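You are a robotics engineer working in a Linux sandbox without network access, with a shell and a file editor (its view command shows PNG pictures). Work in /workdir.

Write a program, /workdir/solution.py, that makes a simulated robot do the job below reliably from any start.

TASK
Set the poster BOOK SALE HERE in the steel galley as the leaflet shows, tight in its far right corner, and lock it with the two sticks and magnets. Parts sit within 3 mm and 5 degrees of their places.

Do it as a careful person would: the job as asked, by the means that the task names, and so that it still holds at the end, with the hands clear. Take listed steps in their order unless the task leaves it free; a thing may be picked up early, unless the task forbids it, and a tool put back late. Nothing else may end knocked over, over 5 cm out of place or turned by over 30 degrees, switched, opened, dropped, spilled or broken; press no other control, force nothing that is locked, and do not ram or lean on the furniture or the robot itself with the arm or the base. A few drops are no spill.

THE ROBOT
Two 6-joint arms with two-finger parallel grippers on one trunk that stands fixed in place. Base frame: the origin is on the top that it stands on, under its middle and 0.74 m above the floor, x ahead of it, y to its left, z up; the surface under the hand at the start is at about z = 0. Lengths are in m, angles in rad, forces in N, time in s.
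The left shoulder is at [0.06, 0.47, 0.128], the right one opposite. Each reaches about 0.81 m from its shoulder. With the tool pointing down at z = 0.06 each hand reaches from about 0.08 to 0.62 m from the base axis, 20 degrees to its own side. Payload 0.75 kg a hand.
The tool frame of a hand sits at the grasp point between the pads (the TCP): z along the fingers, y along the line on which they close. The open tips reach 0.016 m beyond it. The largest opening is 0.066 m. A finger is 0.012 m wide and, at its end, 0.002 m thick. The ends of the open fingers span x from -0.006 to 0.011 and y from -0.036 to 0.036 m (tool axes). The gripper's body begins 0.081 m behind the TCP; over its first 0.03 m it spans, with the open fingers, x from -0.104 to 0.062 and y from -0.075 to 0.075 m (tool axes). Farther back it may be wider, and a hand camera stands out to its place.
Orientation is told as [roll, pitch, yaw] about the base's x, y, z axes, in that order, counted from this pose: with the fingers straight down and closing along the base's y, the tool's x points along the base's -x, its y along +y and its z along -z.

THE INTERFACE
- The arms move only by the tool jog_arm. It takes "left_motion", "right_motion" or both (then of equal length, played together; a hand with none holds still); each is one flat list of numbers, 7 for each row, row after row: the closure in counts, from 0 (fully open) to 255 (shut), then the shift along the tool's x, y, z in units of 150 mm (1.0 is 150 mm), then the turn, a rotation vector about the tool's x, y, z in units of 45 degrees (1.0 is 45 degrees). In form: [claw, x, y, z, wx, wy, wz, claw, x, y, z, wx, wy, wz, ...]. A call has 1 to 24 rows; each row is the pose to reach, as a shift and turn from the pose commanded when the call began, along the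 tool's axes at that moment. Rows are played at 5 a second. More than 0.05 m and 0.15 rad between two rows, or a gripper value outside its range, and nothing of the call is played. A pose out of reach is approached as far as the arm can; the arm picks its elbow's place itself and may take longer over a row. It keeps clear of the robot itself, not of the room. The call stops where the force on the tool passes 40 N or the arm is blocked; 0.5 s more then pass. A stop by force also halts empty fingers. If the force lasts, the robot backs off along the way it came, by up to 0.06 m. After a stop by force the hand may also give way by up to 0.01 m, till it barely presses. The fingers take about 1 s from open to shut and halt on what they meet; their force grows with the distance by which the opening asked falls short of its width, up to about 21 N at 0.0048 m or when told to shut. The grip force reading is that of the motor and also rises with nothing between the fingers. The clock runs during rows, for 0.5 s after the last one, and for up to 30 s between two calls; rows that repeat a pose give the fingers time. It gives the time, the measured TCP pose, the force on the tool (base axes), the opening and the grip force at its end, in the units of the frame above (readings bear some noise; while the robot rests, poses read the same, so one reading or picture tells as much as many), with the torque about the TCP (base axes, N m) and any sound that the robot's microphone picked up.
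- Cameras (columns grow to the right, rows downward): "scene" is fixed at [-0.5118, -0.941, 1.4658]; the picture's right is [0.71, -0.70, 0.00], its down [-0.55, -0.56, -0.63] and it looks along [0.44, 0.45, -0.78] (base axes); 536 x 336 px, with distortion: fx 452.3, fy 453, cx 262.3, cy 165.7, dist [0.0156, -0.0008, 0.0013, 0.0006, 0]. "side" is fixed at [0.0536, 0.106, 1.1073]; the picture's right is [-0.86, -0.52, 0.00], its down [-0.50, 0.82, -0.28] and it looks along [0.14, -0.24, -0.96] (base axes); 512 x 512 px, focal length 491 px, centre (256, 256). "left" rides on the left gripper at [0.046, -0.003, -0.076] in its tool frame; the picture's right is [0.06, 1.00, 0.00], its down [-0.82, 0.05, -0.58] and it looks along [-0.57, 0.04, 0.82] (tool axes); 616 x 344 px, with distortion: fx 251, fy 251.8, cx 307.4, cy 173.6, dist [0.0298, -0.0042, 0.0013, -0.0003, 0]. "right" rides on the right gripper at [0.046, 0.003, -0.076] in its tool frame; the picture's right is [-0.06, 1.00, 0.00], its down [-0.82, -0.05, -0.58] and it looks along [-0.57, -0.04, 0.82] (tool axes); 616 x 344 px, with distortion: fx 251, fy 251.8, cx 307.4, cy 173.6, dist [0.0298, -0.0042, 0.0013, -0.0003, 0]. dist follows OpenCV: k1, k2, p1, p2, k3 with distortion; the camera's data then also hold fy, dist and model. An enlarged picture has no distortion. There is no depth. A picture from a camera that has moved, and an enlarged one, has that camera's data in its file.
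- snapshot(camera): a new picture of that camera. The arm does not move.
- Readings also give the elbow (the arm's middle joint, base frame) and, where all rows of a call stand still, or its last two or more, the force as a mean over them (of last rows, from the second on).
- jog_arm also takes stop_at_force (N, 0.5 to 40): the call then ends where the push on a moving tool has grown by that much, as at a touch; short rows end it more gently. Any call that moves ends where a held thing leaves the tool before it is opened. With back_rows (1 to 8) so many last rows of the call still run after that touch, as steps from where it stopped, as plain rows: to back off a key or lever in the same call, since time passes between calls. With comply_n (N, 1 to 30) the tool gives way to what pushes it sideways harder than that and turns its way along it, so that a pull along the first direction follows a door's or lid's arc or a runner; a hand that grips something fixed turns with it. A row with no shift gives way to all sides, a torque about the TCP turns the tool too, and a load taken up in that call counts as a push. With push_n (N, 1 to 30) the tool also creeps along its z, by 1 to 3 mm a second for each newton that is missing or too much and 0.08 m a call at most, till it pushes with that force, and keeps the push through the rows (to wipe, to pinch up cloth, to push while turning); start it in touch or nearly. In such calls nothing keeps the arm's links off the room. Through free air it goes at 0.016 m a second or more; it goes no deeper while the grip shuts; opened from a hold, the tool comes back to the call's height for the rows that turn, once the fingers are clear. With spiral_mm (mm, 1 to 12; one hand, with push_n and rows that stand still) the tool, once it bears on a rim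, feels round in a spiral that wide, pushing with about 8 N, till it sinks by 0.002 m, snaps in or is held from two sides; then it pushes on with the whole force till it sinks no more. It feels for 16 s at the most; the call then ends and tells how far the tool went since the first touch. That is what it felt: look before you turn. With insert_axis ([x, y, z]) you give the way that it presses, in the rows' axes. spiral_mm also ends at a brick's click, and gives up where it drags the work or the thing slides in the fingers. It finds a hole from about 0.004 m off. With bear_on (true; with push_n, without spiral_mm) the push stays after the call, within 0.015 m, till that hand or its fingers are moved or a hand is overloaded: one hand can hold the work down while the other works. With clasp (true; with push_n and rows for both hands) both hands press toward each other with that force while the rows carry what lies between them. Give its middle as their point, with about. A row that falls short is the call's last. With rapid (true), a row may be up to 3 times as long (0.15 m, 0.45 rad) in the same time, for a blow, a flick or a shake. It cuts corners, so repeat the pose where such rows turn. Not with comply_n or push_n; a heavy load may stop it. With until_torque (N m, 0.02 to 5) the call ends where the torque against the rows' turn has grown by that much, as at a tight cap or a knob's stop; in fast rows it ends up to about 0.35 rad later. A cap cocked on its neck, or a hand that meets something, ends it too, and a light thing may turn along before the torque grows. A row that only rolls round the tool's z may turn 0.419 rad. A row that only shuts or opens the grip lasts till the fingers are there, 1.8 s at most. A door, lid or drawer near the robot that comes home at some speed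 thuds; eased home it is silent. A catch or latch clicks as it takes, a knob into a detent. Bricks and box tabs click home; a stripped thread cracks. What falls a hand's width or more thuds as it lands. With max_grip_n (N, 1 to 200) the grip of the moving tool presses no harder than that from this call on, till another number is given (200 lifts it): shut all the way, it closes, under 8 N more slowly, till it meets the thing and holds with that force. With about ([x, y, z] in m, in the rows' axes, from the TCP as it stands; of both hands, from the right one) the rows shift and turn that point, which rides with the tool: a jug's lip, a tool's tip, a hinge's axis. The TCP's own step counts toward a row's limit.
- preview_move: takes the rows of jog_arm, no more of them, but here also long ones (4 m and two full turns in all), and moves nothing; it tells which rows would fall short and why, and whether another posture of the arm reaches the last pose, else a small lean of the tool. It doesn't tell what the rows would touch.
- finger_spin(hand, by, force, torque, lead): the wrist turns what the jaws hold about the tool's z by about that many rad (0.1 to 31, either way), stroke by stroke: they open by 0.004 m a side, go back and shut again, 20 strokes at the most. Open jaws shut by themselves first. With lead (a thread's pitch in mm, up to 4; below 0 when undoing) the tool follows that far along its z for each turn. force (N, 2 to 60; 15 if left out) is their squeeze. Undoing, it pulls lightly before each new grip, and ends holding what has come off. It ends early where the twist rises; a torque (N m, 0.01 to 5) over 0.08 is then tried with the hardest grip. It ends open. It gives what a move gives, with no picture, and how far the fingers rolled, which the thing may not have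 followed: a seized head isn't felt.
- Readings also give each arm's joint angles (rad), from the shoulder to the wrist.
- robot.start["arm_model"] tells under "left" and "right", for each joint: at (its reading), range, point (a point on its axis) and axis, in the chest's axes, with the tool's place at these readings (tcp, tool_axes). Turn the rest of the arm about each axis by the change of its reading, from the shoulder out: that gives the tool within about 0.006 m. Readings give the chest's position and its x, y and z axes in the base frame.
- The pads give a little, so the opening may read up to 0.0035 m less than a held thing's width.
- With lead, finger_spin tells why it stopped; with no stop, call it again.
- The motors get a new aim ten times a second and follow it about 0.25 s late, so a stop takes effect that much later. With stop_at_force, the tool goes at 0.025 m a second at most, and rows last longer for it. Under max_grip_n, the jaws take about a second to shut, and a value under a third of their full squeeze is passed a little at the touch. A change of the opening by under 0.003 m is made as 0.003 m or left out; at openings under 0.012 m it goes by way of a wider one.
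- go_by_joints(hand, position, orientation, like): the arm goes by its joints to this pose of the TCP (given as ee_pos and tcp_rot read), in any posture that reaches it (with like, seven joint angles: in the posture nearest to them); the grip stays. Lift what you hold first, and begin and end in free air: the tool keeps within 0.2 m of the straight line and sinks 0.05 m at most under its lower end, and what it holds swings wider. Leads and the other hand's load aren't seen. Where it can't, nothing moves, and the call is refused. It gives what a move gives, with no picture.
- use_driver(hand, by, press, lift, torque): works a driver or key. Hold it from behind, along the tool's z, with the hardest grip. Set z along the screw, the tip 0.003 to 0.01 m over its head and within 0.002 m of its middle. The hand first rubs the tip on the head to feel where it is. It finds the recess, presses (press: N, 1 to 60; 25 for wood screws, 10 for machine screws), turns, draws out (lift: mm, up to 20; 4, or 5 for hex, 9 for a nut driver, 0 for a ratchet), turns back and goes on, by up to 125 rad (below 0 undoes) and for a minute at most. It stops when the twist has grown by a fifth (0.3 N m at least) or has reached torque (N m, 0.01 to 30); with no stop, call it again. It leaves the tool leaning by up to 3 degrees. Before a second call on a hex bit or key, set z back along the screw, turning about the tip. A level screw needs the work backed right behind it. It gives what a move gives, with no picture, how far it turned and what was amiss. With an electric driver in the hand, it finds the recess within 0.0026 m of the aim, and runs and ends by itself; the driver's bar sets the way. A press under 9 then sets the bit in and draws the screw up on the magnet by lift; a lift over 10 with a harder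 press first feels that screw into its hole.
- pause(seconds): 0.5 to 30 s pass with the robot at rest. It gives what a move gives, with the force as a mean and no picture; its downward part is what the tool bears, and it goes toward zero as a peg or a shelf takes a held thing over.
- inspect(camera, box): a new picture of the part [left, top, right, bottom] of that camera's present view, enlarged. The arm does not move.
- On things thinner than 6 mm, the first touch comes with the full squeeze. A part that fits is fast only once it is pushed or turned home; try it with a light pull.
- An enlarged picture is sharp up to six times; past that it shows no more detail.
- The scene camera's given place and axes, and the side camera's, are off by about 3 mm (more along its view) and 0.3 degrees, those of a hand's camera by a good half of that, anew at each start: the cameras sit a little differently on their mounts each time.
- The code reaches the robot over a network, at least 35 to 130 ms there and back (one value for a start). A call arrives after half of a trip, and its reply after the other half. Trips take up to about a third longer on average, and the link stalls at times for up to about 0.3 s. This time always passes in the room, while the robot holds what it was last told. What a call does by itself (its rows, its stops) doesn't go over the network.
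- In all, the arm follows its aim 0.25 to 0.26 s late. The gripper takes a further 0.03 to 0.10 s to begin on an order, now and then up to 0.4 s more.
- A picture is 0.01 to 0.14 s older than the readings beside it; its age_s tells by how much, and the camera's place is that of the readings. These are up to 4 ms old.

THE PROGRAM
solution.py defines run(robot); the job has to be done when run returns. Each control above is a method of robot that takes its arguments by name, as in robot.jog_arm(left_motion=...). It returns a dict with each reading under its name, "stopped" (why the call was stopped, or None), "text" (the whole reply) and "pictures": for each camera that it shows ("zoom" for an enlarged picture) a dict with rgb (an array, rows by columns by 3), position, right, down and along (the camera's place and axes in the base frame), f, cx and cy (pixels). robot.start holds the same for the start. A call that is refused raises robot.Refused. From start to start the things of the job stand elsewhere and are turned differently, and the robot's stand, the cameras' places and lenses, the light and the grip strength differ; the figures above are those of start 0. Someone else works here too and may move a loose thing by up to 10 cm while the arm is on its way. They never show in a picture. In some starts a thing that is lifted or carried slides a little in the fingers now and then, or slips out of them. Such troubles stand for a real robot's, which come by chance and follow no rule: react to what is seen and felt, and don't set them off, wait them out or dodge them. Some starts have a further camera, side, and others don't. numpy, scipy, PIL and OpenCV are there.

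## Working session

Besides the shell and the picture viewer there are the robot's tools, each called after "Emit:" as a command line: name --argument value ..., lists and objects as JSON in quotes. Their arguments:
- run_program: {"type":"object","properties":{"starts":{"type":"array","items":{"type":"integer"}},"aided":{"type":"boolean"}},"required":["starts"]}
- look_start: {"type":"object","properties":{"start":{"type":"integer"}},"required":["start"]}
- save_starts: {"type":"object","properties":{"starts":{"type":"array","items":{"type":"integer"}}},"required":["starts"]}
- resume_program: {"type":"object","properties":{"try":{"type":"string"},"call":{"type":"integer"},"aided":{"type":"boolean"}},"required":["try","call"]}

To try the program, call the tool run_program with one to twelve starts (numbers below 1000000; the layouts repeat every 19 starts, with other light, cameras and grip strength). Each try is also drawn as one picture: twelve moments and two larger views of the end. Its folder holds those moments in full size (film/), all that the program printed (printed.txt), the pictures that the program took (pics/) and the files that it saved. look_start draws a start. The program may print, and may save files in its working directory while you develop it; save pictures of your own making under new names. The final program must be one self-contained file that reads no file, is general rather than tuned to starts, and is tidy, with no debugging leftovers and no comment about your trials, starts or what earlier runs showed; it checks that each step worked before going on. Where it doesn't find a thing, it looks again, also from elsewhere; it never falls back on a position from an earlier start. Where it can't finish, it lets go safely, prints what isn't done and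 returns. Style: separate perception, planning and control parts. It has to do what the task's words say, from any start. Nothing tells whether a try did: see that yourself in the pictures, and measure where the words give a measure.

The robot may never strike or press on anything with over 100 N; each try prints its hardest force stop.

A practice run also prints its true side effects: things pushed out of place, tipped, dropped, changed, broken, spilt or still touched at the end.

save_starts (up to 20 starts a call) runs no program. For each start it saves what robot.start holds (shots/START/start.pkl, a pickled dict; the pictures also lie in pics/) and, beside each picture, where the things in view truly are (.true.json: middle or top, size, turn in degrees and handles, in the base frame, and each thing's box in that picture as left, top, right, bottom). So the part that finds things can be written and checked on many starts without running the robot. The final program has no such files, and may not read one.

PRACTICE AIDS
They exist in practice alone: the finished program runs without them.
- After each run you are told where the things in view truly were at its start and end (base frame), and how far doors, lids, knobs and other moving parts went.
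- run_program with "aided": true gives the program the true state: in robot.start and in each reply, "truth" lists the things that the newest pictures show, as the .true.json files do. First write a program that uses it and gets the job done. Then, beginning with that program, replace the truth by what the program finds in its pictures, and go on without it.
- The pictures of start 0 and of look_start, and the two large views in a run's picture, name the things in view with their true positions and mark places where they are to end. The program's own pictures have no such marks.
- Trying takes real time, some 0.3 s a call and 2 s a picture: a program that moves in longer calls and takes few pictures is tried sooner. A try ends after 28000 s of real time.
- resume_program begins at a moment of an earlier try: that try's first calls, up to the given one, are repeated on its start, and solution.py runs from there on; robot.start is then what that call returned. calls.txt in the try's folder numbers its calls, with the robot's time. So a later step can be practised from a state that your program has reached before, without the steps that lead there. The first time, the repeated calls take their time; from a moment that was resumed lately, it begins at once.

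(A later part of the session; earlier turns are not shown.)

```bash
cd /workdir; cat src/8_job.py
```

```text
# ======================================================================================
# The job
# ======================================================================================

class Stuck(Exception):
    """The job cannot be finished."""


class Job:
    """Looks, does the first step of the leaflet that is not yet right, and looks again."""

    TIGHT, STILL_TIGHT, NEAR, ALLOWED = np.array([1.2, 1.9, 2.1, 2.6]) * MM

    def __init__(self, robot):
        self.arms = [Arm(robot, "right"), Arm(robot, "left")]
        self.scene = Scene()
        self.planner = Planner(self.scene, self.arms)
        self.slots = leaflet_steps()
        self.done = set()
        self.tries = Counter()
        self.carrying = None  # the transfer under way
        self.load = None  # the held part, in the tool frame
        self.looked_from = None  # the hand and the pose of the latest look, while nothing has moved since
        self.approaches = 0
        self.surveyed = False
        self.reached = 0  # how many of the slots have been right so far
        self.looks = []  # the poses of the inspections since the hands last touched anything
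        self.rounds = 0  # how often the finished work has been gone over since then

    # ---- moving about and looking

    def travel(self, arm, goal, gap=None):
        self.looked_from = None
        if arm.command is None:
            arm.take_command()
        if norm(offset(goal, arm.pose) * [1, 1, 0.5, 0.1, 0.1, 0.1]) > 0.08:
            arm.model.local_fix = np.eye(4)
        route = self.planner.route(arm, goal, self.load)
        if route is None:
            raise Interrupted("no route")
        if route[0][2, 3] > arm.pose[2, 3] + 10 * MM:
            arm.follow(route[:1])
        arm.follow(route[1:], gap)

    def park(self, arm):
        home = tool_pose(arm.model.shoulder + [0.2, 0, 0.06], 0, 0)
        if norm(offset(home, arm.pose)[:3]) > 0.04:
            self.travel(arm, home, FULL_GAP)

    def go(self, arm, goal):
        """Brings one hand to a pose, with the other out of its way."""
        self.park(self.arms[1 - self.arms.index(arm)])
        self.travel(arm, goal, None if self.load else FULL_GAP)

    def look(self, arm):
        arm.model.local_fix = np.eye(4)
        view = arm.shoot().view()
        expected = view.T
        if self.load:
            self.scene.measure_load(view, arm.pose, self.load)
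        emptied = [slot for slot in self.slots if slot in self.done and slot not in self.filled()]
        self.scene.observe(view, [Body(slot.kind, self.scene.galley.T @ slot.T) for slot in emptied])
        arm.model.local_fix = view.T @ inv(expected)
        self.looked_from = arm

    def visit(self, arm, viewpoints):
        """Goes to each (point, height, yaw, lean) in turn that the hand can reach."""
        for point, height, yaw, lean in viewpoints:
            pose = self.planner.viewpoint(arm, point, height, yaw * DEG, lean * DEG)
            if pose is not None:
                self.go(arm, pose)
                yield arm

    @staticmethod
    def sweep(arm, x, facing, height):
        side = arm.model.side
        return [(np.array([x, side * y]), height, facing * side, -10) for y in np.arange(0.56, -0.05, -0.075)]

    def survey(self):
        """Finds the galley, learns the arms' errors on it, and finds the parts."""
        for height in (0.235, 0.2, 0.27):
            surveys = [self.photograph(arm, height) for arm in self.arms]
            if all(surveys) and calibrate(self.scene, surveys):
                break
            self.scene.galley = None
            for arm in self.arms:
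                arm.model.errors = np.zeros(12)
        else:
            raise Stuck("the galley is not to be found")
        shots = [shot for shots in surveys for shot in shots]
        self.scene.find_leaflet(shot.view() for shot in shots)
        for shot in shots:
            self.scene.observe(shot.view())
        self.scene.lost.clear()
        self.surveyed = True

    def photograph(self, arm, height):
        """Pictures of a hand's half of the table and of the galley from all sides; none if no galley shows."""
        shots, side = [], arm.model.side
        for x in (0.3, 0.42, 0.18):
            shots += [arm.shoot() for _ in self.visit(arm, self.sweep(arm, x, -90, height))][::-1]
            arm.model.gains = colour_gains(shot.picture for shot in shots)
            galley, quality = find_galley(shot.view() for shot in shots)
            if quality > 0.2:
                break
        else:
            return []
        middle = apply(galley, [-DEPTH * MM / 2, WIDTH * MM / 2, 0])
        around = [(middle, 0.13, -90 * side, 5), (middle + 0.05 * EX, 0.08, -80 * side, 30),
                  (middle + 0.06 * EX, 0.09, 0, 25), (middle, 0.15, 0, -10), (middle, 0.11, 90 * side, -20)]
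        shots[3:3] = [arm.shoot() for _ in self.visit(arm, around)]
        tips = [(View(shot.picture, arm.model, shot.gap), shot.gap) for shot in shots[:10]]
        arm.model.mount = shifted(arm.model.mount, measure_mount(tips))
        return shots

    def search_near(self, part):
        """Looks all round the place from which a part has gone."""
        for arm in sorted(self.arms, key=lambda arm: norm(arm.model.shoulder - part.centre))[:1]:
            ways = [(0, 0, 0.12), (0, 0, 0.2), (-0.08, 0, 0.17), (0, 0.09, 0.17), (0.08, 0, 0.17), (0, -0.09, 0.17)]
            facing = -60 * arm.model.side
            for _ in self.visit(arm, [(part.centre + [dx, dy, 0], height, facing * (i % 2), -5)
                                      for i, (dx, dy, height) in enumerate(ways)]):
                self.look(arm)
                if part not in self.scene.lost:
                    return
        self.scene.lost.remove(part)

    def search_everywhere(self, kind):
        """Goes over the table again, lower and from elsewhere, till a loose part of that kind shows."""
        self.scene.wanted = kind
        for x, facing in ((0.18, -90), (0.42, -90), (0.3, 90), (0.5, 0), (0.3, 0), (0.12, 0)):
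            for arm in self.arms:
                for _ in self.visit(arm, self.sweep(arm, x, facing, 0.15)):
                    self.look(arm)
                    if self.loose(kind):
                        self.scene.wanted = None
                        return
        raise Stuck(f"no {kind} is to be found")

    # ---- what is to be done next

    def filled(self):
        return occupants(self.scene, self.slots[:self.reached + 1])

    def loose(self, kind):
        placed = self.filled().values()
        return [part for part in self.scene.parts if part.kind == kind and part not in placed]

    def next_plan(self):
        """The first slot that is not known to be right and a plan for it; no slot when all are."""
        for number, slot in enumerate(self.slots):
            if number > self.reached:
                self.reached = number
                if slot.kind == "magnet":
                    self.scene.doubt_everything()
                    return self.next_plan()
            filled = self.filled()
            part, looks = filled.get(slot), self.tries[slot, "look"]
            fault = "missing" if part is None else self.fault(slot, part)
            unsure = part and np.trace(part.cov[:2, :2]) > (1.8 * MM) ** 2
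            if looks < 3 and (slot in self.done if fault else unsure):
                return slot, self.planner.inspection(apply(self.scene.galley.T, slot.T[:3, 3]), self.looks)
            if fault:
                self.done.discard(slot)
                return slot, self.remedy(slot, filled, fault)
            if unsure:
                part.cov = spread(1, 0.5, 1, 1)
            self.tries[slot, "look"] = 0
            self.done.add(slot)
        if self.rounds < 2:
            self.rounds += 1
            self.scene.doubt_everything()
            return self.next_plan()
        return None, None

    def fault(self, slot, part):
        """What is amiss with the part in the slot, if anything."""
        pushes = self.tries[slot, "push"]
        limit = self.STILL_TIGHT if slot in self.done else self.TIGHT
        if pushes >= 4 or self.tries[slot, "act"] >= 8:
            limit = self.ALLOWED
        if max(looseness(self.scene, slot, part, direction) for direction in slot.tight) > limit:
            return "loose" if pushes < 7 else "astray"
        near = max(limit, self.NEAR + 0.2 * MM * (slot in self.done))
        return "astray" if len(slot.tight) == 1 and norm(misfit(self.scene, slot, part)[:2]) > near else None

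    def remedy(self, slot, filled, fault):
        if fault == "loose":
            direction = max(slot.tight, key=lambda direction: looseness(self.scene, slot, filled[slot], direction))
            return self.planner.push(slot, direction, filled)
        if fault == "astray":
            return self.planner.transfer([filled[slot]], slot)
        in_the_way = intruders(self.scene, slot, filled)
        if len(in_the_way) == 1 and in_the_way[0].kind == slot.kind:
            return self.planner.transfer(in_the_way, slot)
        if in_the_way:
            return min(filter(None, map(self.planner.set_aside, in_the_way)), key=lambda plan: plan.cost, default=None)
        if not self.loose(slot.kind):
            self.search_everywhere(slot.kind)
        return self.planner.transfer(self.loose(slot.kind), slot)

    # ---- doing it

    def pick(self, plan):
        plan.arm.descend(plan.part.T @ plan.grasp.T, plan.hover, plan.gap)
        self.take_hold(plan)
        self.scene.parts.remove(plan.part)
        if plan.part.kind == "magnet" and self.scene.in_galley(plan.part.centre):
            plan.arm.follow([shifted(plan.arm.pose, 16 * MM * EZ)], pace=1.5 * MM)  # eased off the steel
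        plan.arm.follow([plan.hover])

    def take_hold(self, plan):
        arm = plan.arm
        arm.grip(0)
        if not -5 * MM < arm.gap - plan.grasp.width < 3 * MM:
            arm.grip(plan.gap)
            raise Interrupted("the grasp missed")
        miss = arm.miss(plan.part.T @ plan.grasp.T) @ arm.pose[:3, :3]
        self.load = Body(plan.part.kind, shifted(inv(plan.grasp.T), -miss * [1, 0, 1]))
        self.carrying = plan

    def hand_over(self):
        """Passes a lying bar to the other hand, which holds it by the faces that are to be its sides."""
        giver, load = self.carrying.arm, self.load
        self.look(giver)
        offer, plan = self.planner.handover(giver, load)
        self.go(giver, offer)
        self.check_load()
        taker, bar = plan.arm, plan.part
        self.travel(taker, plan.hover @ frame(p=-1.5 * HOVER * EZ), FULL_GAP)
        taker.reach(plan.hover, 3 * MM)
        seen = Body(bar.kind, bar.T, spread(4, 4, 2, 2))
        fit_alone(taker.shoot().view(), seen, [], 8)
        if seen.score > 0.6:
            bar.T = seen.T
        taker.descend(bar.T @ plan.grasp.T, plan.hover, plan.gap)
        self.take_hold(plan)
        giver.grip(plan.gap)
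        giver.follow([giver.pose @ frame(p=-2 * HOVER * EZ)])
        bar.T = planar(bar.centre, 0)
        plan.setbacks = 9  # it goes to a free spot

    def deliver(self):
        """Carries the held part over its place, looks at both, and sets it down."""
        plan, load, arm = self.carrying, self.load, self.carrying.arm
        for attempt in range(4):
            landing = self.planner.landing_of(arm, load, plan)
            if attempt and norm(offset(landing.hover, arm.pose) * [1, 1, 0.5, 0.1, 0.1, 0.1]) < 15 * MM:
                break
            self.go(arm, landing.hover)
            self.check_load()
            grasped = load.T
            self.look(arm)
            if plan.is_nudge and norm(offset(load.T, grasped) * [1, 1, 1, 0.05, 0.05, 0.05]) < 5 * MM:
                load.T = grasped  # the arm errs alike in lifting and in setting down on the same spot
        plan.setbacks += 1
        arm.descend(landing.low, landing.hover)
        self.check_load()
        way = [shifted(landing.home, height * MM * EZ) for height in (2.5, -2)]
        if load.kind == "magnet":
            arm.follow([way.pop(0)], force=landing.slide, pace=6 * MM)  # home before the steel takes hold of it
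        arm.follow(way, force=landing.slide - EZ, pace=6 * MM)
        self.let_go(landing.rest, landing.gap)
        self.withdraw(arm)

    def check_load(self):
        if self.carrying.arm.gap < self.carrying.grasp.width - 5.5 * MM:
            raise Interrupted("the part has slipped out")

    def let_go(self, T, gap):
        part, arm = self.carrying.part, self.carrying.arm
        part.T, part.cov = T, spread(2, 0.5, 1, 2)
        part.T = part.squared()
        self.scene.parts.append(part)
        self.scene.disturb(part.corners())
        self.carrying = self.load = None
        arm.grip(gap)

    def push(self, slot, plan):
        arm = plan.arm
        arm.descend(plan.start, plan.hover, plan.gap)
        force = min(1 + self.tries[slot, "push"], 4)
        arm.follow([shifted(plan.end, 1.5 * MM * plan.direction)], force=force * plan.direction, pace=7 * MM)
        for each, part in plan.parts.items():
            along = self.scene.galley.T[:3, :3] @ misfit(self.scene, each, part)[:3] @ plan.direction
            part.T, part.cov = shifted(part.T, -along * plan.direction), spread(2, 0.5, 1, 3)
        self.scene.disturb(np.vstack([part.corners() for part in plan.parts.values()]))
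        self.withdraw(arm, -6 * MM * plan.direction)

    def drag(self, plan):
        plan.arm.descend(plan.start, plan.hover, plan.gap)
        plan.arm.wipe(plan.stroke)
        plan.bar.T = shifted(plan.bar.T, plan.stroke)
        self.scene.lose(plan.bar)
        plan.arm.grip(FULL_GAP)
        self.look(plan.arm)

    def withdraw(self, arm, back=np.zeros(3)):
        """Lifts the hand off the work, opens it and looks at the result."""
        clear = shifted(arm.pose, back)
        arm.follow([clear, shifted(clear, 25 * MM * EZ), shifted(clear, HOVER * EZ)])
        arm.grip(FULL_GAP)
        self.look(arm)

    def step(self):
        """Does one thing toward the goal; tells whether the goal is reached."""
        if not self.surveyed:
            self.survey()
        elif self.load and self.load.shape.is_bar and self.carrying.part.is_tumbled:
            self.hand_over()
        elif self.load:
            self.deliver()
        elif self.scene.lost:
            self.search_near(self.scene.lost[0])
        else:
            slot, plan = self.next_plan()
            if slot is None:
                return True
            if self.tries[slot, "all"] > 30:
                raise Stuck(f"no way was found to set {slot.name}")
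            if plan is None:
                self.reconsider(slot)
            else:
                self.carry_out(slot, plan)
        return False

    def reconsider(self, slot):
        """Where no plan is found, forgets the parts in question, so that they are looked for anew."""
        self.tries[slot, "all"] += 7
        filled = self.filled()
        for part in [filled[slot]] if slot in filled else intruders(self.scene, slot, filled) or self.loose(slot.kind):
            self.scene.lose(part)

    def carry_out(self, slot, plan):
        """Goes above the work and looks; acts only on a plan that was made from such a look."""
        near = norm(offset(plan.hover, plan.arm.pose) * [1, 1, 0.5, 0.1, 0.1, 0.1]) < 25 * MM
        try:
            if type(plan) is Look:
                self.tries[slot, "look"] += 1
                self.looks.append(plan.hover)
            elif near and self.looked_from is plan.arm:
                self.act(slot, plan)
                return
            else:
                self.approaches += 1
                self.tries[slot, "all"] += self.approaches > 4
            self.go(plan.arm, plan.hover)
            self.look(plan.arm)
        except Interrupted:
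            self.planner.failures.append(plan.hover)
            raise

    def act(self, slot, plan):
        self.approaches, self.looked_from, self.looks, self.rounds = 0, None, [], 0
        self.tries.update([(slot, "all"), (slot, "act")])
        self.tries[slot, "push"] = self.tries[slot, "push"] + 1 if isinstance(plan, Push) else 0
        self.tries[slot, "look"] = 0
        if isinstance(plan, Push):
            self.push(slot, plan)
        elif isinstance(plan, Drag):
            self.drag(plan)
        else:
            self.done -= {each for each, part in self.filled().items() if part is plan.part}
            self.pick(plan)

    def recover(self):
        """After a setback: brings the hands up, and finds out what they hold and what has changed."""
        for arm in self.arms:
            low = arm.pose[2, 3] < 0.06
            if low:
                self.scene.disturb(apply(arm.pose, FINGERTIP)[None])
            if arm.command is None:
                arm.take_command()
            elif low:
                arm.follow([shifted(arm.pose, HOVER * EZ)])
            holder = self.carrying and self.carrying.arm is arm
            if holder and arm.gap < self.carrying.grasp.width - 5.5 * MM:
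                self.carrying.part.T = arm.pose @ self.load.T
                self.scene.lose(self.carrying.part)
                self.carrying = self.load = None
            elif holder or not (low and self.surveyed):
                continue
            arm.grip(FULL_GAP)
            self.look(arm)

    def work(self):
        setbacks, shaken = 0, True
        for _ in range(600):
            try:
                if shaken:
                    self.recover()
                shaken = False
                if self.step():
                    return
            except Interrupted as reason:
                print("Setback:", reason)
                setbacks, shaken = setbacks + 1, True
                if setbacks > 40:
                    break
        raise Stuck("too many tries")

    def retire(self):
        """Sets down what is still held, on a free spot, and draws the hands back."""
        for _ in range(4):
            try:
                self.recover()
                if self.load:
                    self.carrying.setbacks = 9
                    self.deliver()
                for arm in self.arms:
                    self.park(arm)
                return
            except Interrupted as reason:
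                print("Setback:", reason)


def run(robot):
    job = Job(robot)
    try:
        job.work()
        print("The poster is set and locked.")
    except Stuck as reason:
        print(f"Stopped: {reason}. Not done:", ", ".join(slot.name for slot in job.slots if slot not in job.done))
    job.retire()
```

```bash
cd /workdir; cat src/6_planning.py
```

```text
# ======================================================================================
# Planning
# ======================================================================================

POSTER = ("BOOK", "SALE", "HERE")
FAR, RIGHT = EX, -EY  # in the galley's frame
HOVER = 48 * MM  # from how far above a grasp or a push the hand looks and comes down
MARGIN = 2.5 * MM  # the least room wanted beside a finger


@dataclass(eq=False)
class Slot:
    """A part's place in the galley's frame, and the directions in which it has to lie tight."""
    name: str
    kind: str
    T: np.ndarray
    tight: tuple


def leaflet_steps():
    """The slots in the order in which the leaflet fills them."""
    slots = []

    def add(name, kind, x, y, yaw, tight=(FAR, RIGHT)):
        place = np.array([x * MM, y * MM, -SHAPES[kind].corners[:, 2].min()])
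        slots.append(Slot(name, kind, planar(place, yaw * DEG), tight))

    for row, word in enumerate(POSTER):
        if row:
            add(f"the strip after {POSTER[row - 1]}", "strip", 4 - 50 * row, 60, 90)
        for i, letter in enumerate(word):
            add(f"letter {i + 1} ({letter}) of {word}", letter, -21 - 50 * row, 15 + 30 * i, -90)
    add("the foot stick", "foot stick", -152, 59, 90)
    add("the side stick", "side stick", -70, 130, 0)
    add("the foot magnet", "magnet", -173, 59, 90, (FAR,))
    add("the side magnet", "magnet", -70, 151, 0, (RIGHT,))
    return slots


def like_poses(kind, T):
    """The poses in which a part looks as it does at T."""
    return [T] if kind in GLYPHS and kind != "O" else [T, T @ planar((0, 0, 0), np.pi)]


def misfit(scene, slot, part):
    """The part's offset from the slot, in the galley's axes."""
    T = inv(scene.galley.T) @ part.T
    return min((offset(T, place) for place in like_poses(slot.kind, slot.T)), key=lambda d: norm(d[3:]))


def occupants(scene, slots):
    """For each slot, the part that lies flat in it or a short push away from it."""
    found = {}
    for slot in slots:
        best = 24 * MM
        for part in scene.parts:
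            if part.kind == slot.kind and part not in found.values():
                d = misfit(scene, slot, part)
                if norm(d[:2]) < best and abs(d[2]) < 3 * MM and norm(d[3:5]) < 8 * DEG and abs(d[5]) < 20 * DEG:
                    best, found[slot] = norm(d[:2]), part
    return found


def looseness(scene, slot, part, direction):
    """How far the part's hindmost corner has yet to go in that direction."""
    d = misfit(scene, slot, part)
    across = np.abs(np.cross(direction, EZ) @ slot.T[:3, :3]) @ part.shape.size
    return -d[:3] @ direction + abs(d[5]) * across / 4


def hindmost(slot, direction, filled):
    """The last of the filled slots in the line behind this one."""
    last = slot
    for other in filled:
        line = apply(inv(other.T), slot.T[:3, 3] + (other.T[:3, 3] - slot.T[:3, 3]) @ direction * direction)
        in_line = (np.abs(line[:2]) < SHAPES[other.kind].size[:2] / 2).all()
        if in_line and (other.T[:3, 3] - last.T[:3, 3]) @ direction < 0:
            last = other
    return last


def intruders(scene, slot, filled):
    """The parts that lie in the galley where the hand needs room for the slot."""
    points = apply(scene.galley.T @ slot.T, SHAPES[slot.kind].core)
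    return [part for part in scene.parts if part not in filled.values() and scene.in_galley(part.centre, 15 * MM)
            and distance_to(points, [part]) < 28 * MM]


def tool_pose(tip, yaw, lean):
    """The tool with its fingertips at tip, its camera looking toward yaw and its fingers leaning that way."""
    R = expm(yaw * EZ) @ expm(-lean * EY) @ TOOL_DOWN
    return frame(R, tip - R @ FINGERTIP)


def finger_points():
    points = []
    for z in np.r_[16:-14:-2.5, -14:-73:-8] * MM:
        ring = np.array([[np.interp(-z, -FINGER_RINGS[:, 0, 2], FINGER_RINGS[:, i, axis]) for axis in range(3)]
                         for i in (0, 1, 3, 2, 0)])
        for a, b in zip(ring, ring[1:]):
            count = int(np.ceil(norm(b - a) / (3 * MM if z > -14 * MM else 10 * MM)))
            points += list(np.linspace(a, b, count, endpoint=False))
    return np.array(points)


FINGER_POINTS = finger_points()
HAND_POINTS = np.vstack([box_surface(box, 16 * MM) for box in HAND_BOXES])


def distance_to(points, bodies):
    """The least distance from the points to the bodies and the robot's columns, up to 30 mm."""
    least = 30 * MM
    low, high = points.min(0) - least, points.max(0) + least
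    for body in bodies:
        corners = body.corners()
        if (corners.max(0) > low).all() and (corners.min(0) < high).all():
            least = min(least, body.distance(points[points[:, 2] < corners[:, 2].max() + 30 * MM]))
    for x, y, radius, height in COLUMNS:
        if (low[:2] - radius < (x, y)).all() and (high[:2] + radius > (x, y)).all():
            least = min(least, np.maximum(norm(points[:, :2] - (x, y), axis=1) - radius, points[:, 2] - height).min())
    return least


def shortfall(value, wanted):
    return (max(wanted - value, 0) / wanted) ** 2


def posture_cost(model, T):
    """Grows as the arm nears the end of its reach or of a joint's range; infinite beyond."""
    q = model.readings_for(T)
    if q is None:
        return np.inf
    stretch = model.stretch(model.pose(q))
    room = min((q - model.limits[:, 0]).min(), (model.limits[:, 1] - q).min(), q[4] - 0.15)
    if stretch > 0.589 or room < 0.09:
        return np.inf
    return 2 * (max(stretch - 0.53, 0) / 0.05) ** 3 + 2 * shortfall(room, 0.3)


def cheapest(options, first_cost, complete):
    """The cheapest plan that the robot allows; complete gives an option's plan, at no less than its first cost."""
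    queue = [(first_cost(option), i, option, None) for i, option in enumerate(options)]
    heapq.heapify(queue)
    while queue and queue[0][0] < 60:
        cost, i, option, plan = heapq.heappop(queue)
        if plan is None:
            plan = complete(option, cost)
            heapq.heappush(queue, (plan.cost, i, option, plan))
        elif plan.is_allowed():
            return plan
    return None


@dataclass
class Grasp:
    """A way to hold a part: the tool's pose in the part's frame, and the part's width between the pads."""
    T: np.ndarray
    width: float
    cost: float

    @property
    def lean(self):
        return np.arctan2(-self.T[2, 0], -self.T[2, 2])


def grasps_of(part):
    """Grasps from above; a bar is held off its middle, so that the camera sees both of its ends."""
    shape, centre = part.shape, 0.0
    if part.is_tumbled:
        yield from grasps_of_tumbled(part)
        return
    if shape.letter:
        ways, height, shifts = [(0, 42 * MM, 0), (np.pi / 2, 30 * MM, 1.5)], 11 * MM, {0: 0, -6: 0.7, 6: 0.7}
    elif shape.is_bar:
        ways, height, shifts = [(0, shape.size[1], 0)], 8.5 * MM, {0: 0, -12: 0.7, 25: 2.5, 50: 4}
        centre = 35 * MM - shape.size[0] / 2
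    else:
        ways, height, shifts = [(0, 8 * MM, 0)], 19 * MM, {0: 0}
    for (yaw, width, cost), flip, lean, shift in itertools.product(ways, (0, np.pi), range(-28, 46, 7), shifts):
        tip = (centre + shift * MM) * expm((yaw + flip) * EZ)[:, 0] + (shape.corners[:, 2].min() + height) * EZ
        yield Grasp(tool_pose(tip, yaw + flip, lean * DEG), width, cost + shifts[shift] + (lean / 28) ** 2)


def grasps_of_tumbled(part):
    """Grasps across a lying bar, or along the axis about which a block or magnet can be rolled."""
    level, box = frame(turn_toward(part.up, EZ)), part.shape.boxes[0]
    for axis, sign in itertools.product((1, 2) if part.shape.is_bar else (0, 1), (1, -1)):
        closing = sign * level[:3, axis]
        for lean in range(-35, 50, 7) if abs(closing[2]) < 0.1 else ():
            T = tool_pose(apply(level, box.mean(0)), np.arctan2(-closing[0], closing[1]), lean * DEG)
            toward_end = (part.shape.size[0] / 2 - 35 * MM) * np.sign(T[0, 0]) * EX
            shift = toward_end if part.shape.is_bar else 3 * MM * T[:3, 2]
            yield Grasp(inv(level) @ shifted(T, shift), box[1, axis] - box[0, axis], (lean / 28) ** 2)


class Planner:
    """Chooses the hand, the grasp, the push and the route that leave the most room."""

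    def __init__(self, scene, arms):
        self.scene, self.arms = scene, arms
        self.failures = []  # true tool poses at which a step did not work

    def finger_room(self, T, gap, obstacles):
        return distance_to(apply(T, np.vstack(on_both_fingers(FINGER_POINTS, gap))), obstacles)

    def hand_cost(self, T, gap, obstacles):
        """Grows as the hand's body nears anything, or the fingertips the ground."""
        hand, tips = apply(T, HAND_POINTS), apply(T, np.vstack(on_both_fingers(FINGER_RINGS[0], gap)))
        room = min(distance_to(hand, obstacles), (hand[:, 2] - self.scene.level(hand)).min())
        above = max((tips[:, 2] - self.scene.level(tips, 2 * MM)).min(), -2.5 * MM)
        return 16 * shortfall(room, 12 * MM) + 10 * shortfall(above, 3 * MM)

    def approach_cost(self, arm, hover):
        """Favours the hand that is there already, and what has not failed before."""
        def apart(A, B):
            d = offset(A, B)
            return norm(d[:3]) / 0.1 + norm(d[3:]) / 0.4

        return 0.8 * min(apart(hover, arm.pose), 1) + sum(2 * np.exp(-apart(hover, T)) for T in self.failures)

    # ---- carrying

    def transfer(self, parts, slot):
        """The best way to bring one of the parts to the slot, or first to set one upright."""
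        upright = [part for part in parts if not part.is_tumbled]
        if not upright:
            return self.righting(parts[0])
        tight = [self.scene.galley.T[:3, :3] @ direction for direction in slot.tight]
        return self._bring(upright, like_poses(slot.kind, self.scene.galley.T @ slot.T), tight, 5)

    def righting(self, part):
        """The best way to roll a block or magnet nearly a quarter turn, or to pick up a bar for a handover."""
        if part.shape.is_bar:
            return self._carry([part], [part.T], []) or self.drag(part)
        goals = [EZ] if part.up[2] > -0.9 else [EX, -EX, EY, -EY]
        turn = (84 if -0.9 < part.up[2] < -0.1 else 80) * DEG
        places = [T for goal in goals for T in self.free_spots(part, turn_toward(part.up, goal, turn) @ part.up)[:16]]
        return self._bring([part], places, [], 12)

    def handover(self, giver, load):
        """Where a hand offers a lying bar, rolled by 45 degrees, and the other's plan to take it upright."""
        taker, ways = self.arms[1 - self.arms.index(giver)], []
        for x, flip in itertools.product((0.24, 0.3), (0 * EX, EX, EY, EZ)):
            bar = Body(load.kind, frame(expm(giver.model.side * 44 * DEG * EX), (x, 0, 0.12)))
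            offer = bar.T @ frame(expm(np.pi * flip)) @ inv(load.T)
            for grasp in grasps_of(bar):
                take = bar.T @ grasp.T
                if grasp.cost == 0 and offer[2, 2] < 0 and offer[:3, 0] @ take[:3, 0] < 0:
                    cost = posture_cost(giver.model, offer) + posture_cost(taker.model, take)
                    hover = take @ frame(p=-HOVER * EZ)
                    ways.append((offer, Transfer(taker, cost, hover, bar, grasp, grasp.width + 30 * MM, bar.T, [])))
        return min(ways, key=lambda way: way[1].cost)

    def _bring(self, parts, places, tight, fair_cost):
        """The best way to bring one of the parts to one of the places, at once or by way of a free spot."""
        best = self._carry(parts, places, tight)
        for spot in self.free_spots(parts[0])[:6] if best is None or best.cost > fair_cost else ():
            onward = self._carry([Body(parts[0].kind, spot)], places, tight, parts)
            first = onward and self._carry(parts, like_poses(parts[0].kind, spot), [])
            if first:
                first.cost += onward.cost + 3
                best = first if best is None or first.cost < best.cost else best
                if first.cost < fair_cost + 4:
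                    break
        return best

    def set_aside(self, part):
        """The best way to take a part out of the galley."""
        spots = [T for T in self.free_spots(part) if not self.scene.in_galley(T[:3, 3])]
        return self._carry([part], spots[:8], [])

    def free_spots(self, part, up=None):
        """Poses for the part with room around it, lying as now or with that side up; the most central first."""
        scene, spots = self.scene, []
        level = frame(turn_toward(part.up if up is None else up, EZ))
        corners = apply(level, part.shape.corners)
        around = box_surface(np.array([corners.min(0), corners.max(0)]), 10 * MM)
        yaws = (-90, 0, 90, 180) if part.shape.letter or part.is_tumbled else (90, 0)
        for x, y, yaw in itertools.product(np.arange(0.13, 0.46, 0.03), np.arange(-0.27, 0.28, 0.03), yaws):
            T = planar((x, y, scene.level(np.array([x, y, 0])) - corners[:, 2].min()), yaw * DEG)
            points = apply(T, around)
            flat = np.ptp(np.r_[scene.level(points, 8 * MM), scene.level(points, -8 * MM)]) == 0
            clings = part.kind == "magnet" and scene.in_galley(T[:3, 3])
            if flat and not clings and distance_to(points, scene.obstacles(part)) > 28 * MM:
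                spots.append((np.hypot(x - 0.27, y) + 0.04 * (yaw != -90), T @ level))
        chosen = []
        for _, T in sorted(spots, key=lambda spot: spot[0]):
            if all(norm(offset(T, other) * [10, 10, 0, 0, 0, 1]) > 0.8 for other in chosen):
                chosen.append(T)
        return chosen

    def _carry(self, parts, places, tight, absent=()):
        reach = {}

        def reach_cost(arm, grasp, T):
            key = (id(arm), id(grasp), id(T))
            if key not in reach:
                reach[key] = posture_cost(arm.model, shifted(T @ grasp.T, HOVER * EZ))
            return reach[key]

        def first_cost(option):
            arm, part, grasp, place = option
            if place[2, :3] @ grasp.T[:3, 2] > -0.55:
                return np.inf
            cost = grasp.cost + bool(tight) * (max(grasp.lean / DEG - 14, 0) / 8) ** 2 + reach_cost(arm, grasp, place)
            if cost < np.inf:
                cost += reach_cost(arm, grasp, part.T)
            if cost < np.inf:
                cost += self.approach_cost(arm, self.above(part, grasp))
            return cost

        def complete(option, cost):
            arm, part, grasp, place = option
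            pick = part.T @ grasp.T
            room = self.finger_room(pick, grasp.width + 10 * MM, self.scene.obstacles(part, *absent))
            wide = min(grasp.width + np.clip(5 * MM + room, 6 * MM, 24 * MM), FULL_GAP)
            crowding, gap = min((self.hand_cost(pick, gap, self.scene.obstacles(*absent)) + risk, gap)
                                for gap, risk in ((wide, 0), (grasp.width + 6 * MM, 15)))
            cost += crowding + 20 * shortfall((5 * MM + room) / 2, 6 * MM)
            landing = self.landing(part, grasp, place, tight)
            return Transfer(arm, cost + landing.cost, self.above(part, grasp), part, grasp, gap, place, tight)

        grasps = list(grasps_of(parts[0]))
        return cheapest(itertools.product(self.arms, parts, grasps, places), first_cost, complete)

    @staticmethod
    def above(part, grasp):
        return shifted(part.T @ grasp.T, HOVER * unit(part.T[:3, :3] @ part.up + EZ))

    def landing(self, part, grasp, place, tight):
        """How to set a held part down: slid home where no finger is in the way, else with room left for it."""
        closing = (place @ grasp.T)[:3, 1]
        blocked = sum((d for d in tight if abs(d @ closing) > 0.7 and part.kind != "magnet"), np.zeros(3))
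        slide = sum(tight, np.zeros(3)) - blocked
        gap, obstacles = max(grasp.width + 6 * MM, 15 * MM), self.scene.obstacles(part)
        rest, room = None, -np.inf
        for standoff in np.array([10, 12, 14, 16, 19]) * MM:
            trial = shifted(place, -standoff * blocked)
            more = self.finger_room(trial @ grasp.T, gap, obstacles)
            if room < MARGIN + 0.5 * MM and more > room + 0.4 * MM:
                rest, room = trial, more
        cost = 12 * shortfall(room, MARGIN) + self.hand_cost(rest @ grasp.T, gap, obstacles)
        clear = 3 * MM * (part.kind == "magnet")  # a magnet is kept off the steel till it is home
        home = shifted(rest @ grasp.T, 2 * MM * slide + clear * EZ)
        low = shifted(home, 4 * MM * EZ - (12 if part.shape.is_bar else 9) * MM * slide)
        return SimpleNamespace(rest=rest, slide=slide, gap=gap, cost=cost, home=home, low=low,
                               hover=shifted(low, 40 * MM * EZ))

    def landing_of(self, arm, load, plan):
        """The landing for the part as it now sits in the hand; where its place is ruled out, a free spot."""
        grasp = Grasp(inv(load.T), plan.grasp.width, 0)

        def priced(place, tight):
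            landing = self.landing(plan.part, grasp, place, tight)
            landing.cost += posture_cost(arm.model, landing.hover)
            return landing

        best = priced(plan.place, plan.tight)
        best.cost += 20 * plan.setbacks ** 2
        if best.cost > 25:
            spots = [T for spot in self.free_spots(plan.part)[:16] for T in like_poses(load.kind, spot)]
            best = min([best] + [priced(spot, []) for spot in spots], key=lambda landing: landing.cost)
        return best

    # ---- pushing

    def push(self, slot, direction, filled):
        """The best way to push a slot's part tight through the parts behind it; a magnet there is set anew."""
        last = hindmost(slot, direction, filled)
        if last.kind == "magnet":
            return self.transfer([filled[last]], last)
        part, galley, sideways = filled[last], self.scene.galley.T, np.cross(EZ, direction)
        depth, width = (np.abs(d @ last.T[:3, :3]) @ part.shape.size for d in (direction, sideways))
        aside = np.clip((slot.T[:3, 3] - last.T[:3, 3]) @ sideways, *np.array([-1, 1]) * max(width / 2 - 30 * MM, 0))
        end = last.T[:3, 3] - depth / 2 * direction + (aside + misfit(self.scene, last, part)[:3] @ sideways) * sideways
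        travel = (end - apply(inv(galley), part.corners())) @ direction
        height = (4.5 if part.shape.letter else 3.2) * MM
        end, forward = apply(galley, [*end[:2], height]), galley[:3, :3] @ direction
        start = end - (travel.max() + 7 * MM) * forward
        snug = galley[:3, :3] @ (sum(last.tight) @ sideways * sideways)
        widest = np.clip(width - 2 * abs(aside) - 14 * MM, 0, 60 * MM)

        def pose(tip, lean):
            T = tool_pose(tip, np.arctan2(forward[1], forward[0]), lean * DEG)
            return shifted(T, 5 * MM * T[:3, 0] * [1, 1, 0] + 5 * MM * np.sin(lean * DEG) * EZ)

        def first_cost(option):
            arm, lean, gap = option
            hover = shifted(pose(start, lean), HOVER * EZ)
            return (max(posture_cost(arm.model, hover), posture_cost(arm.model, pose(end, lean)))
                    + ((lean - 27) / 15) ** 2 + 1 - gap / max(widest, MM) + self.approach_cost(arm, hover))

        def complete(option, cost):
            arm, lean, gap = option
            first, final = pose(start, lean), pose(end + MM * snug, lean)
            moving = [filled[slot], part]
            room = min(self.finger_room(first, gap, self.scene.obstacles()),
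                       self.finger_room(shifted(final, -4 * MM * forward), gap, self.scene.obstacles(*moving)))
            cost += 8 * shortfall(room, 3.5 * MM) + self.hand_cost(first, gap, self.scene.obstacles())
            return Push(arm, cost, shifted(first, HOVER * EZ), {each: filled[each] for each in (slot, last)},
                        forward, first, final, gap)

        gaps = {0.0} | {gap for gap in (widest, 0.6 * widest) if gap > 13 * MM}
        return cheapest(itertools.product(self.arms, range(22, 47, 4), gaps), first_cost, complete)

    def drag(self, bar):
        """The best way to draw a lying bar away from the board's edge, with the fingertips on top of it."""
        away = unit(np.cross(bar.T[:3, 0], EZ))
        away *= np.sign(away @ (bar.centre - self.scene.board.centre))
        tip = np.r_[bar.centre[:2], BOARD_Z + 3 * MM] + 2 * MM * away
        stroke, gap, plans = 20 * MM * away, 40 * MM, []
        for arm, side, lean in itertools.product(self.arms, (1, -1), range(-14, 15, 7)):
            start = tool_pose(tip, np.arctan2(side * away[1], side * away[0]), lean * DEG)
            hover = shifted(start, HOVER * EZ)
            cost = (lean / 14) ** 2 + self.approach_cost(arm, hover)
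            for T in (start, shifted(start, stroke)):
                cost += posture_cost(arm.model, shifted(T, HOVER * EZ)) + self.hand_cost(T, gap, self.scene.obstacles())
            plans.append(Drag(arm, cost, hover, bar, start, stroke, gap))
        return min((plan for plan in plans if plan.cost < 60), key=lambda plan: plan.cost, default=None)

    # ---- looking and travelling

    def viewpoint(self, arm, point, height, yaw, lean):
        """A pose for a picture of the point, drawn toward the shoulder till it is in easy reach."""
        ahead = expm(yaw * EZ)[:, 0]
        tip = np.r_[point[:2], height] + (0.02 - height * np.tan(max(lean, 0))) * ahead
        inward = unit((arm.model.shoulder + 0.2 * EX - tip) * [1, 1, 0])
        for step in np.arange(0, 0.25, 0.02):
            T = tool_pose(tip + step * inward, yaw, lean)
            if posture_cost(arm.model, T) < 1 and distance_to(apply(T, HAND_POINTS), self.scene.obstacles()) > 25 * MM:
                return T
        return None

    def inspection(self, point, earlier):
        """A close look down on the point, from another side than the earlier looks."""
        looks = []
        for arm, yaw, lean in itertools.product(self.arms, (0, 90, -90, 180), (-20, 0)):
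            T = self.viewpoint(arm, point, 0.085, yaw * DEG, lean * DEG)
            if T is not None:
                astray = norm((apply(T, FINGERTIP) - point)[:2])
                repeats = sum(2 * np.exp(-norm(offset(T, other) * [10, 10, 10, 1, 1, 1])) for other in earlier)
                looks.append(Look(arm, (astray / 0.03) ** 2 + lean / 40 + repeats + self.approach_cost(arm, T), T))
        return min(looks, key=lambda look: look.cost, default=None)

    def route(self, arm, goal, load=None):
        """Poses from the arm's own to the goal, above the parts and around the leaflet and the mast."""
        model, obstacles = arm.model, self.scene.obstacles()
        points = np.vstack([HAND_POINTS[::3], *on_both_fingers(FINGER_RINGS.reshape(-1, 3), arm.gap)])
        if load:
            points = np.vstack([points, apply(load.T, load.shape.corners)])
        safe = max([part.corners()[:, 2].max() for part in self.scene.parts] + [0.034]) + 17 * MM

        def raised(T):
            return shifted(T, max(safe - apply(T, points)[:, 2].min(), 0) * EZ)

        ends = [raised(arm.pose), raised(goal)]
        a, b = (model.readings_for(T) for T in ends)
        if a is None or b is None:
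            return None
        rough = [model.true_pose(q) for q in np.linspace(a, b, 7)]
        steps = np.abs([offset(A, B) for A, B in zip(rough, rough[1:])])
        count = int(6 * max(norm(steps[:, :3], axis=1).max() / 0.04, norm(steps[:, 3:], axis=1).max() / 0.135)) + 1
        best = (-np.inf, None)
        for bend in np.array([0, -30, 30, -60, 60, -100, 100]) * MM:
            way = [raised(shifted(model.true_pose(a + share * (b - a)), bend * np.sin(np.pi * share) * EX))
                   for share in np.arange(1, count) / count]
            if all(model.readings_for(T) is not None for T in way):
                room = min([distance_to(apply(T, points), obstacles) for T in way] + [15 * MM])
                best = max(best, (room, [ends[0], *way, ends[1], goal]), key=lambda pair: pair[0])
                if room >= 15 * MM:
                    break
        return best[1]


@dataclass
class Look:
    arm: "Arm"
    cost: float
    hover: np.ndarray

    def is_allowed(self):
        return True


@dataclass
class Transfer(Look):
    part: Body
    grasp: Grasp
    gap: float
    place: np.ndarray
    tight: list
    setbacks: int = 0

    def is_allowed(self):
        """Close to the robot's body, the robot itself is asked whether the hand can get to the part."""
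        pick = self.part.T @ self.grasp.T
        points = np.vstack([HAND_POINTS, *on_both_fingers(FINGER_POINTS, FULL_GAP)])
        return distance_to(apply(pick, points), []) > 28 * MM or self.arm.can_descend(pick, self.hover, self.gap)

    @property
    def is_nudge(self):
        return norm(offset(self.part.T, self.place) * [1, 1, 1, 0.05, 0.05, 0.05]) < 10 * MM


@dataclass
class Push(Look):
    parts: dict
    direction: np.ndarray
    start: np.ndarray
    end: np.ndarray
    gap: float


@dataclass
class Drag(Look):
    bar: Body
    start: np.ndarray
    stroke: np.ndarray
    gap: float
```

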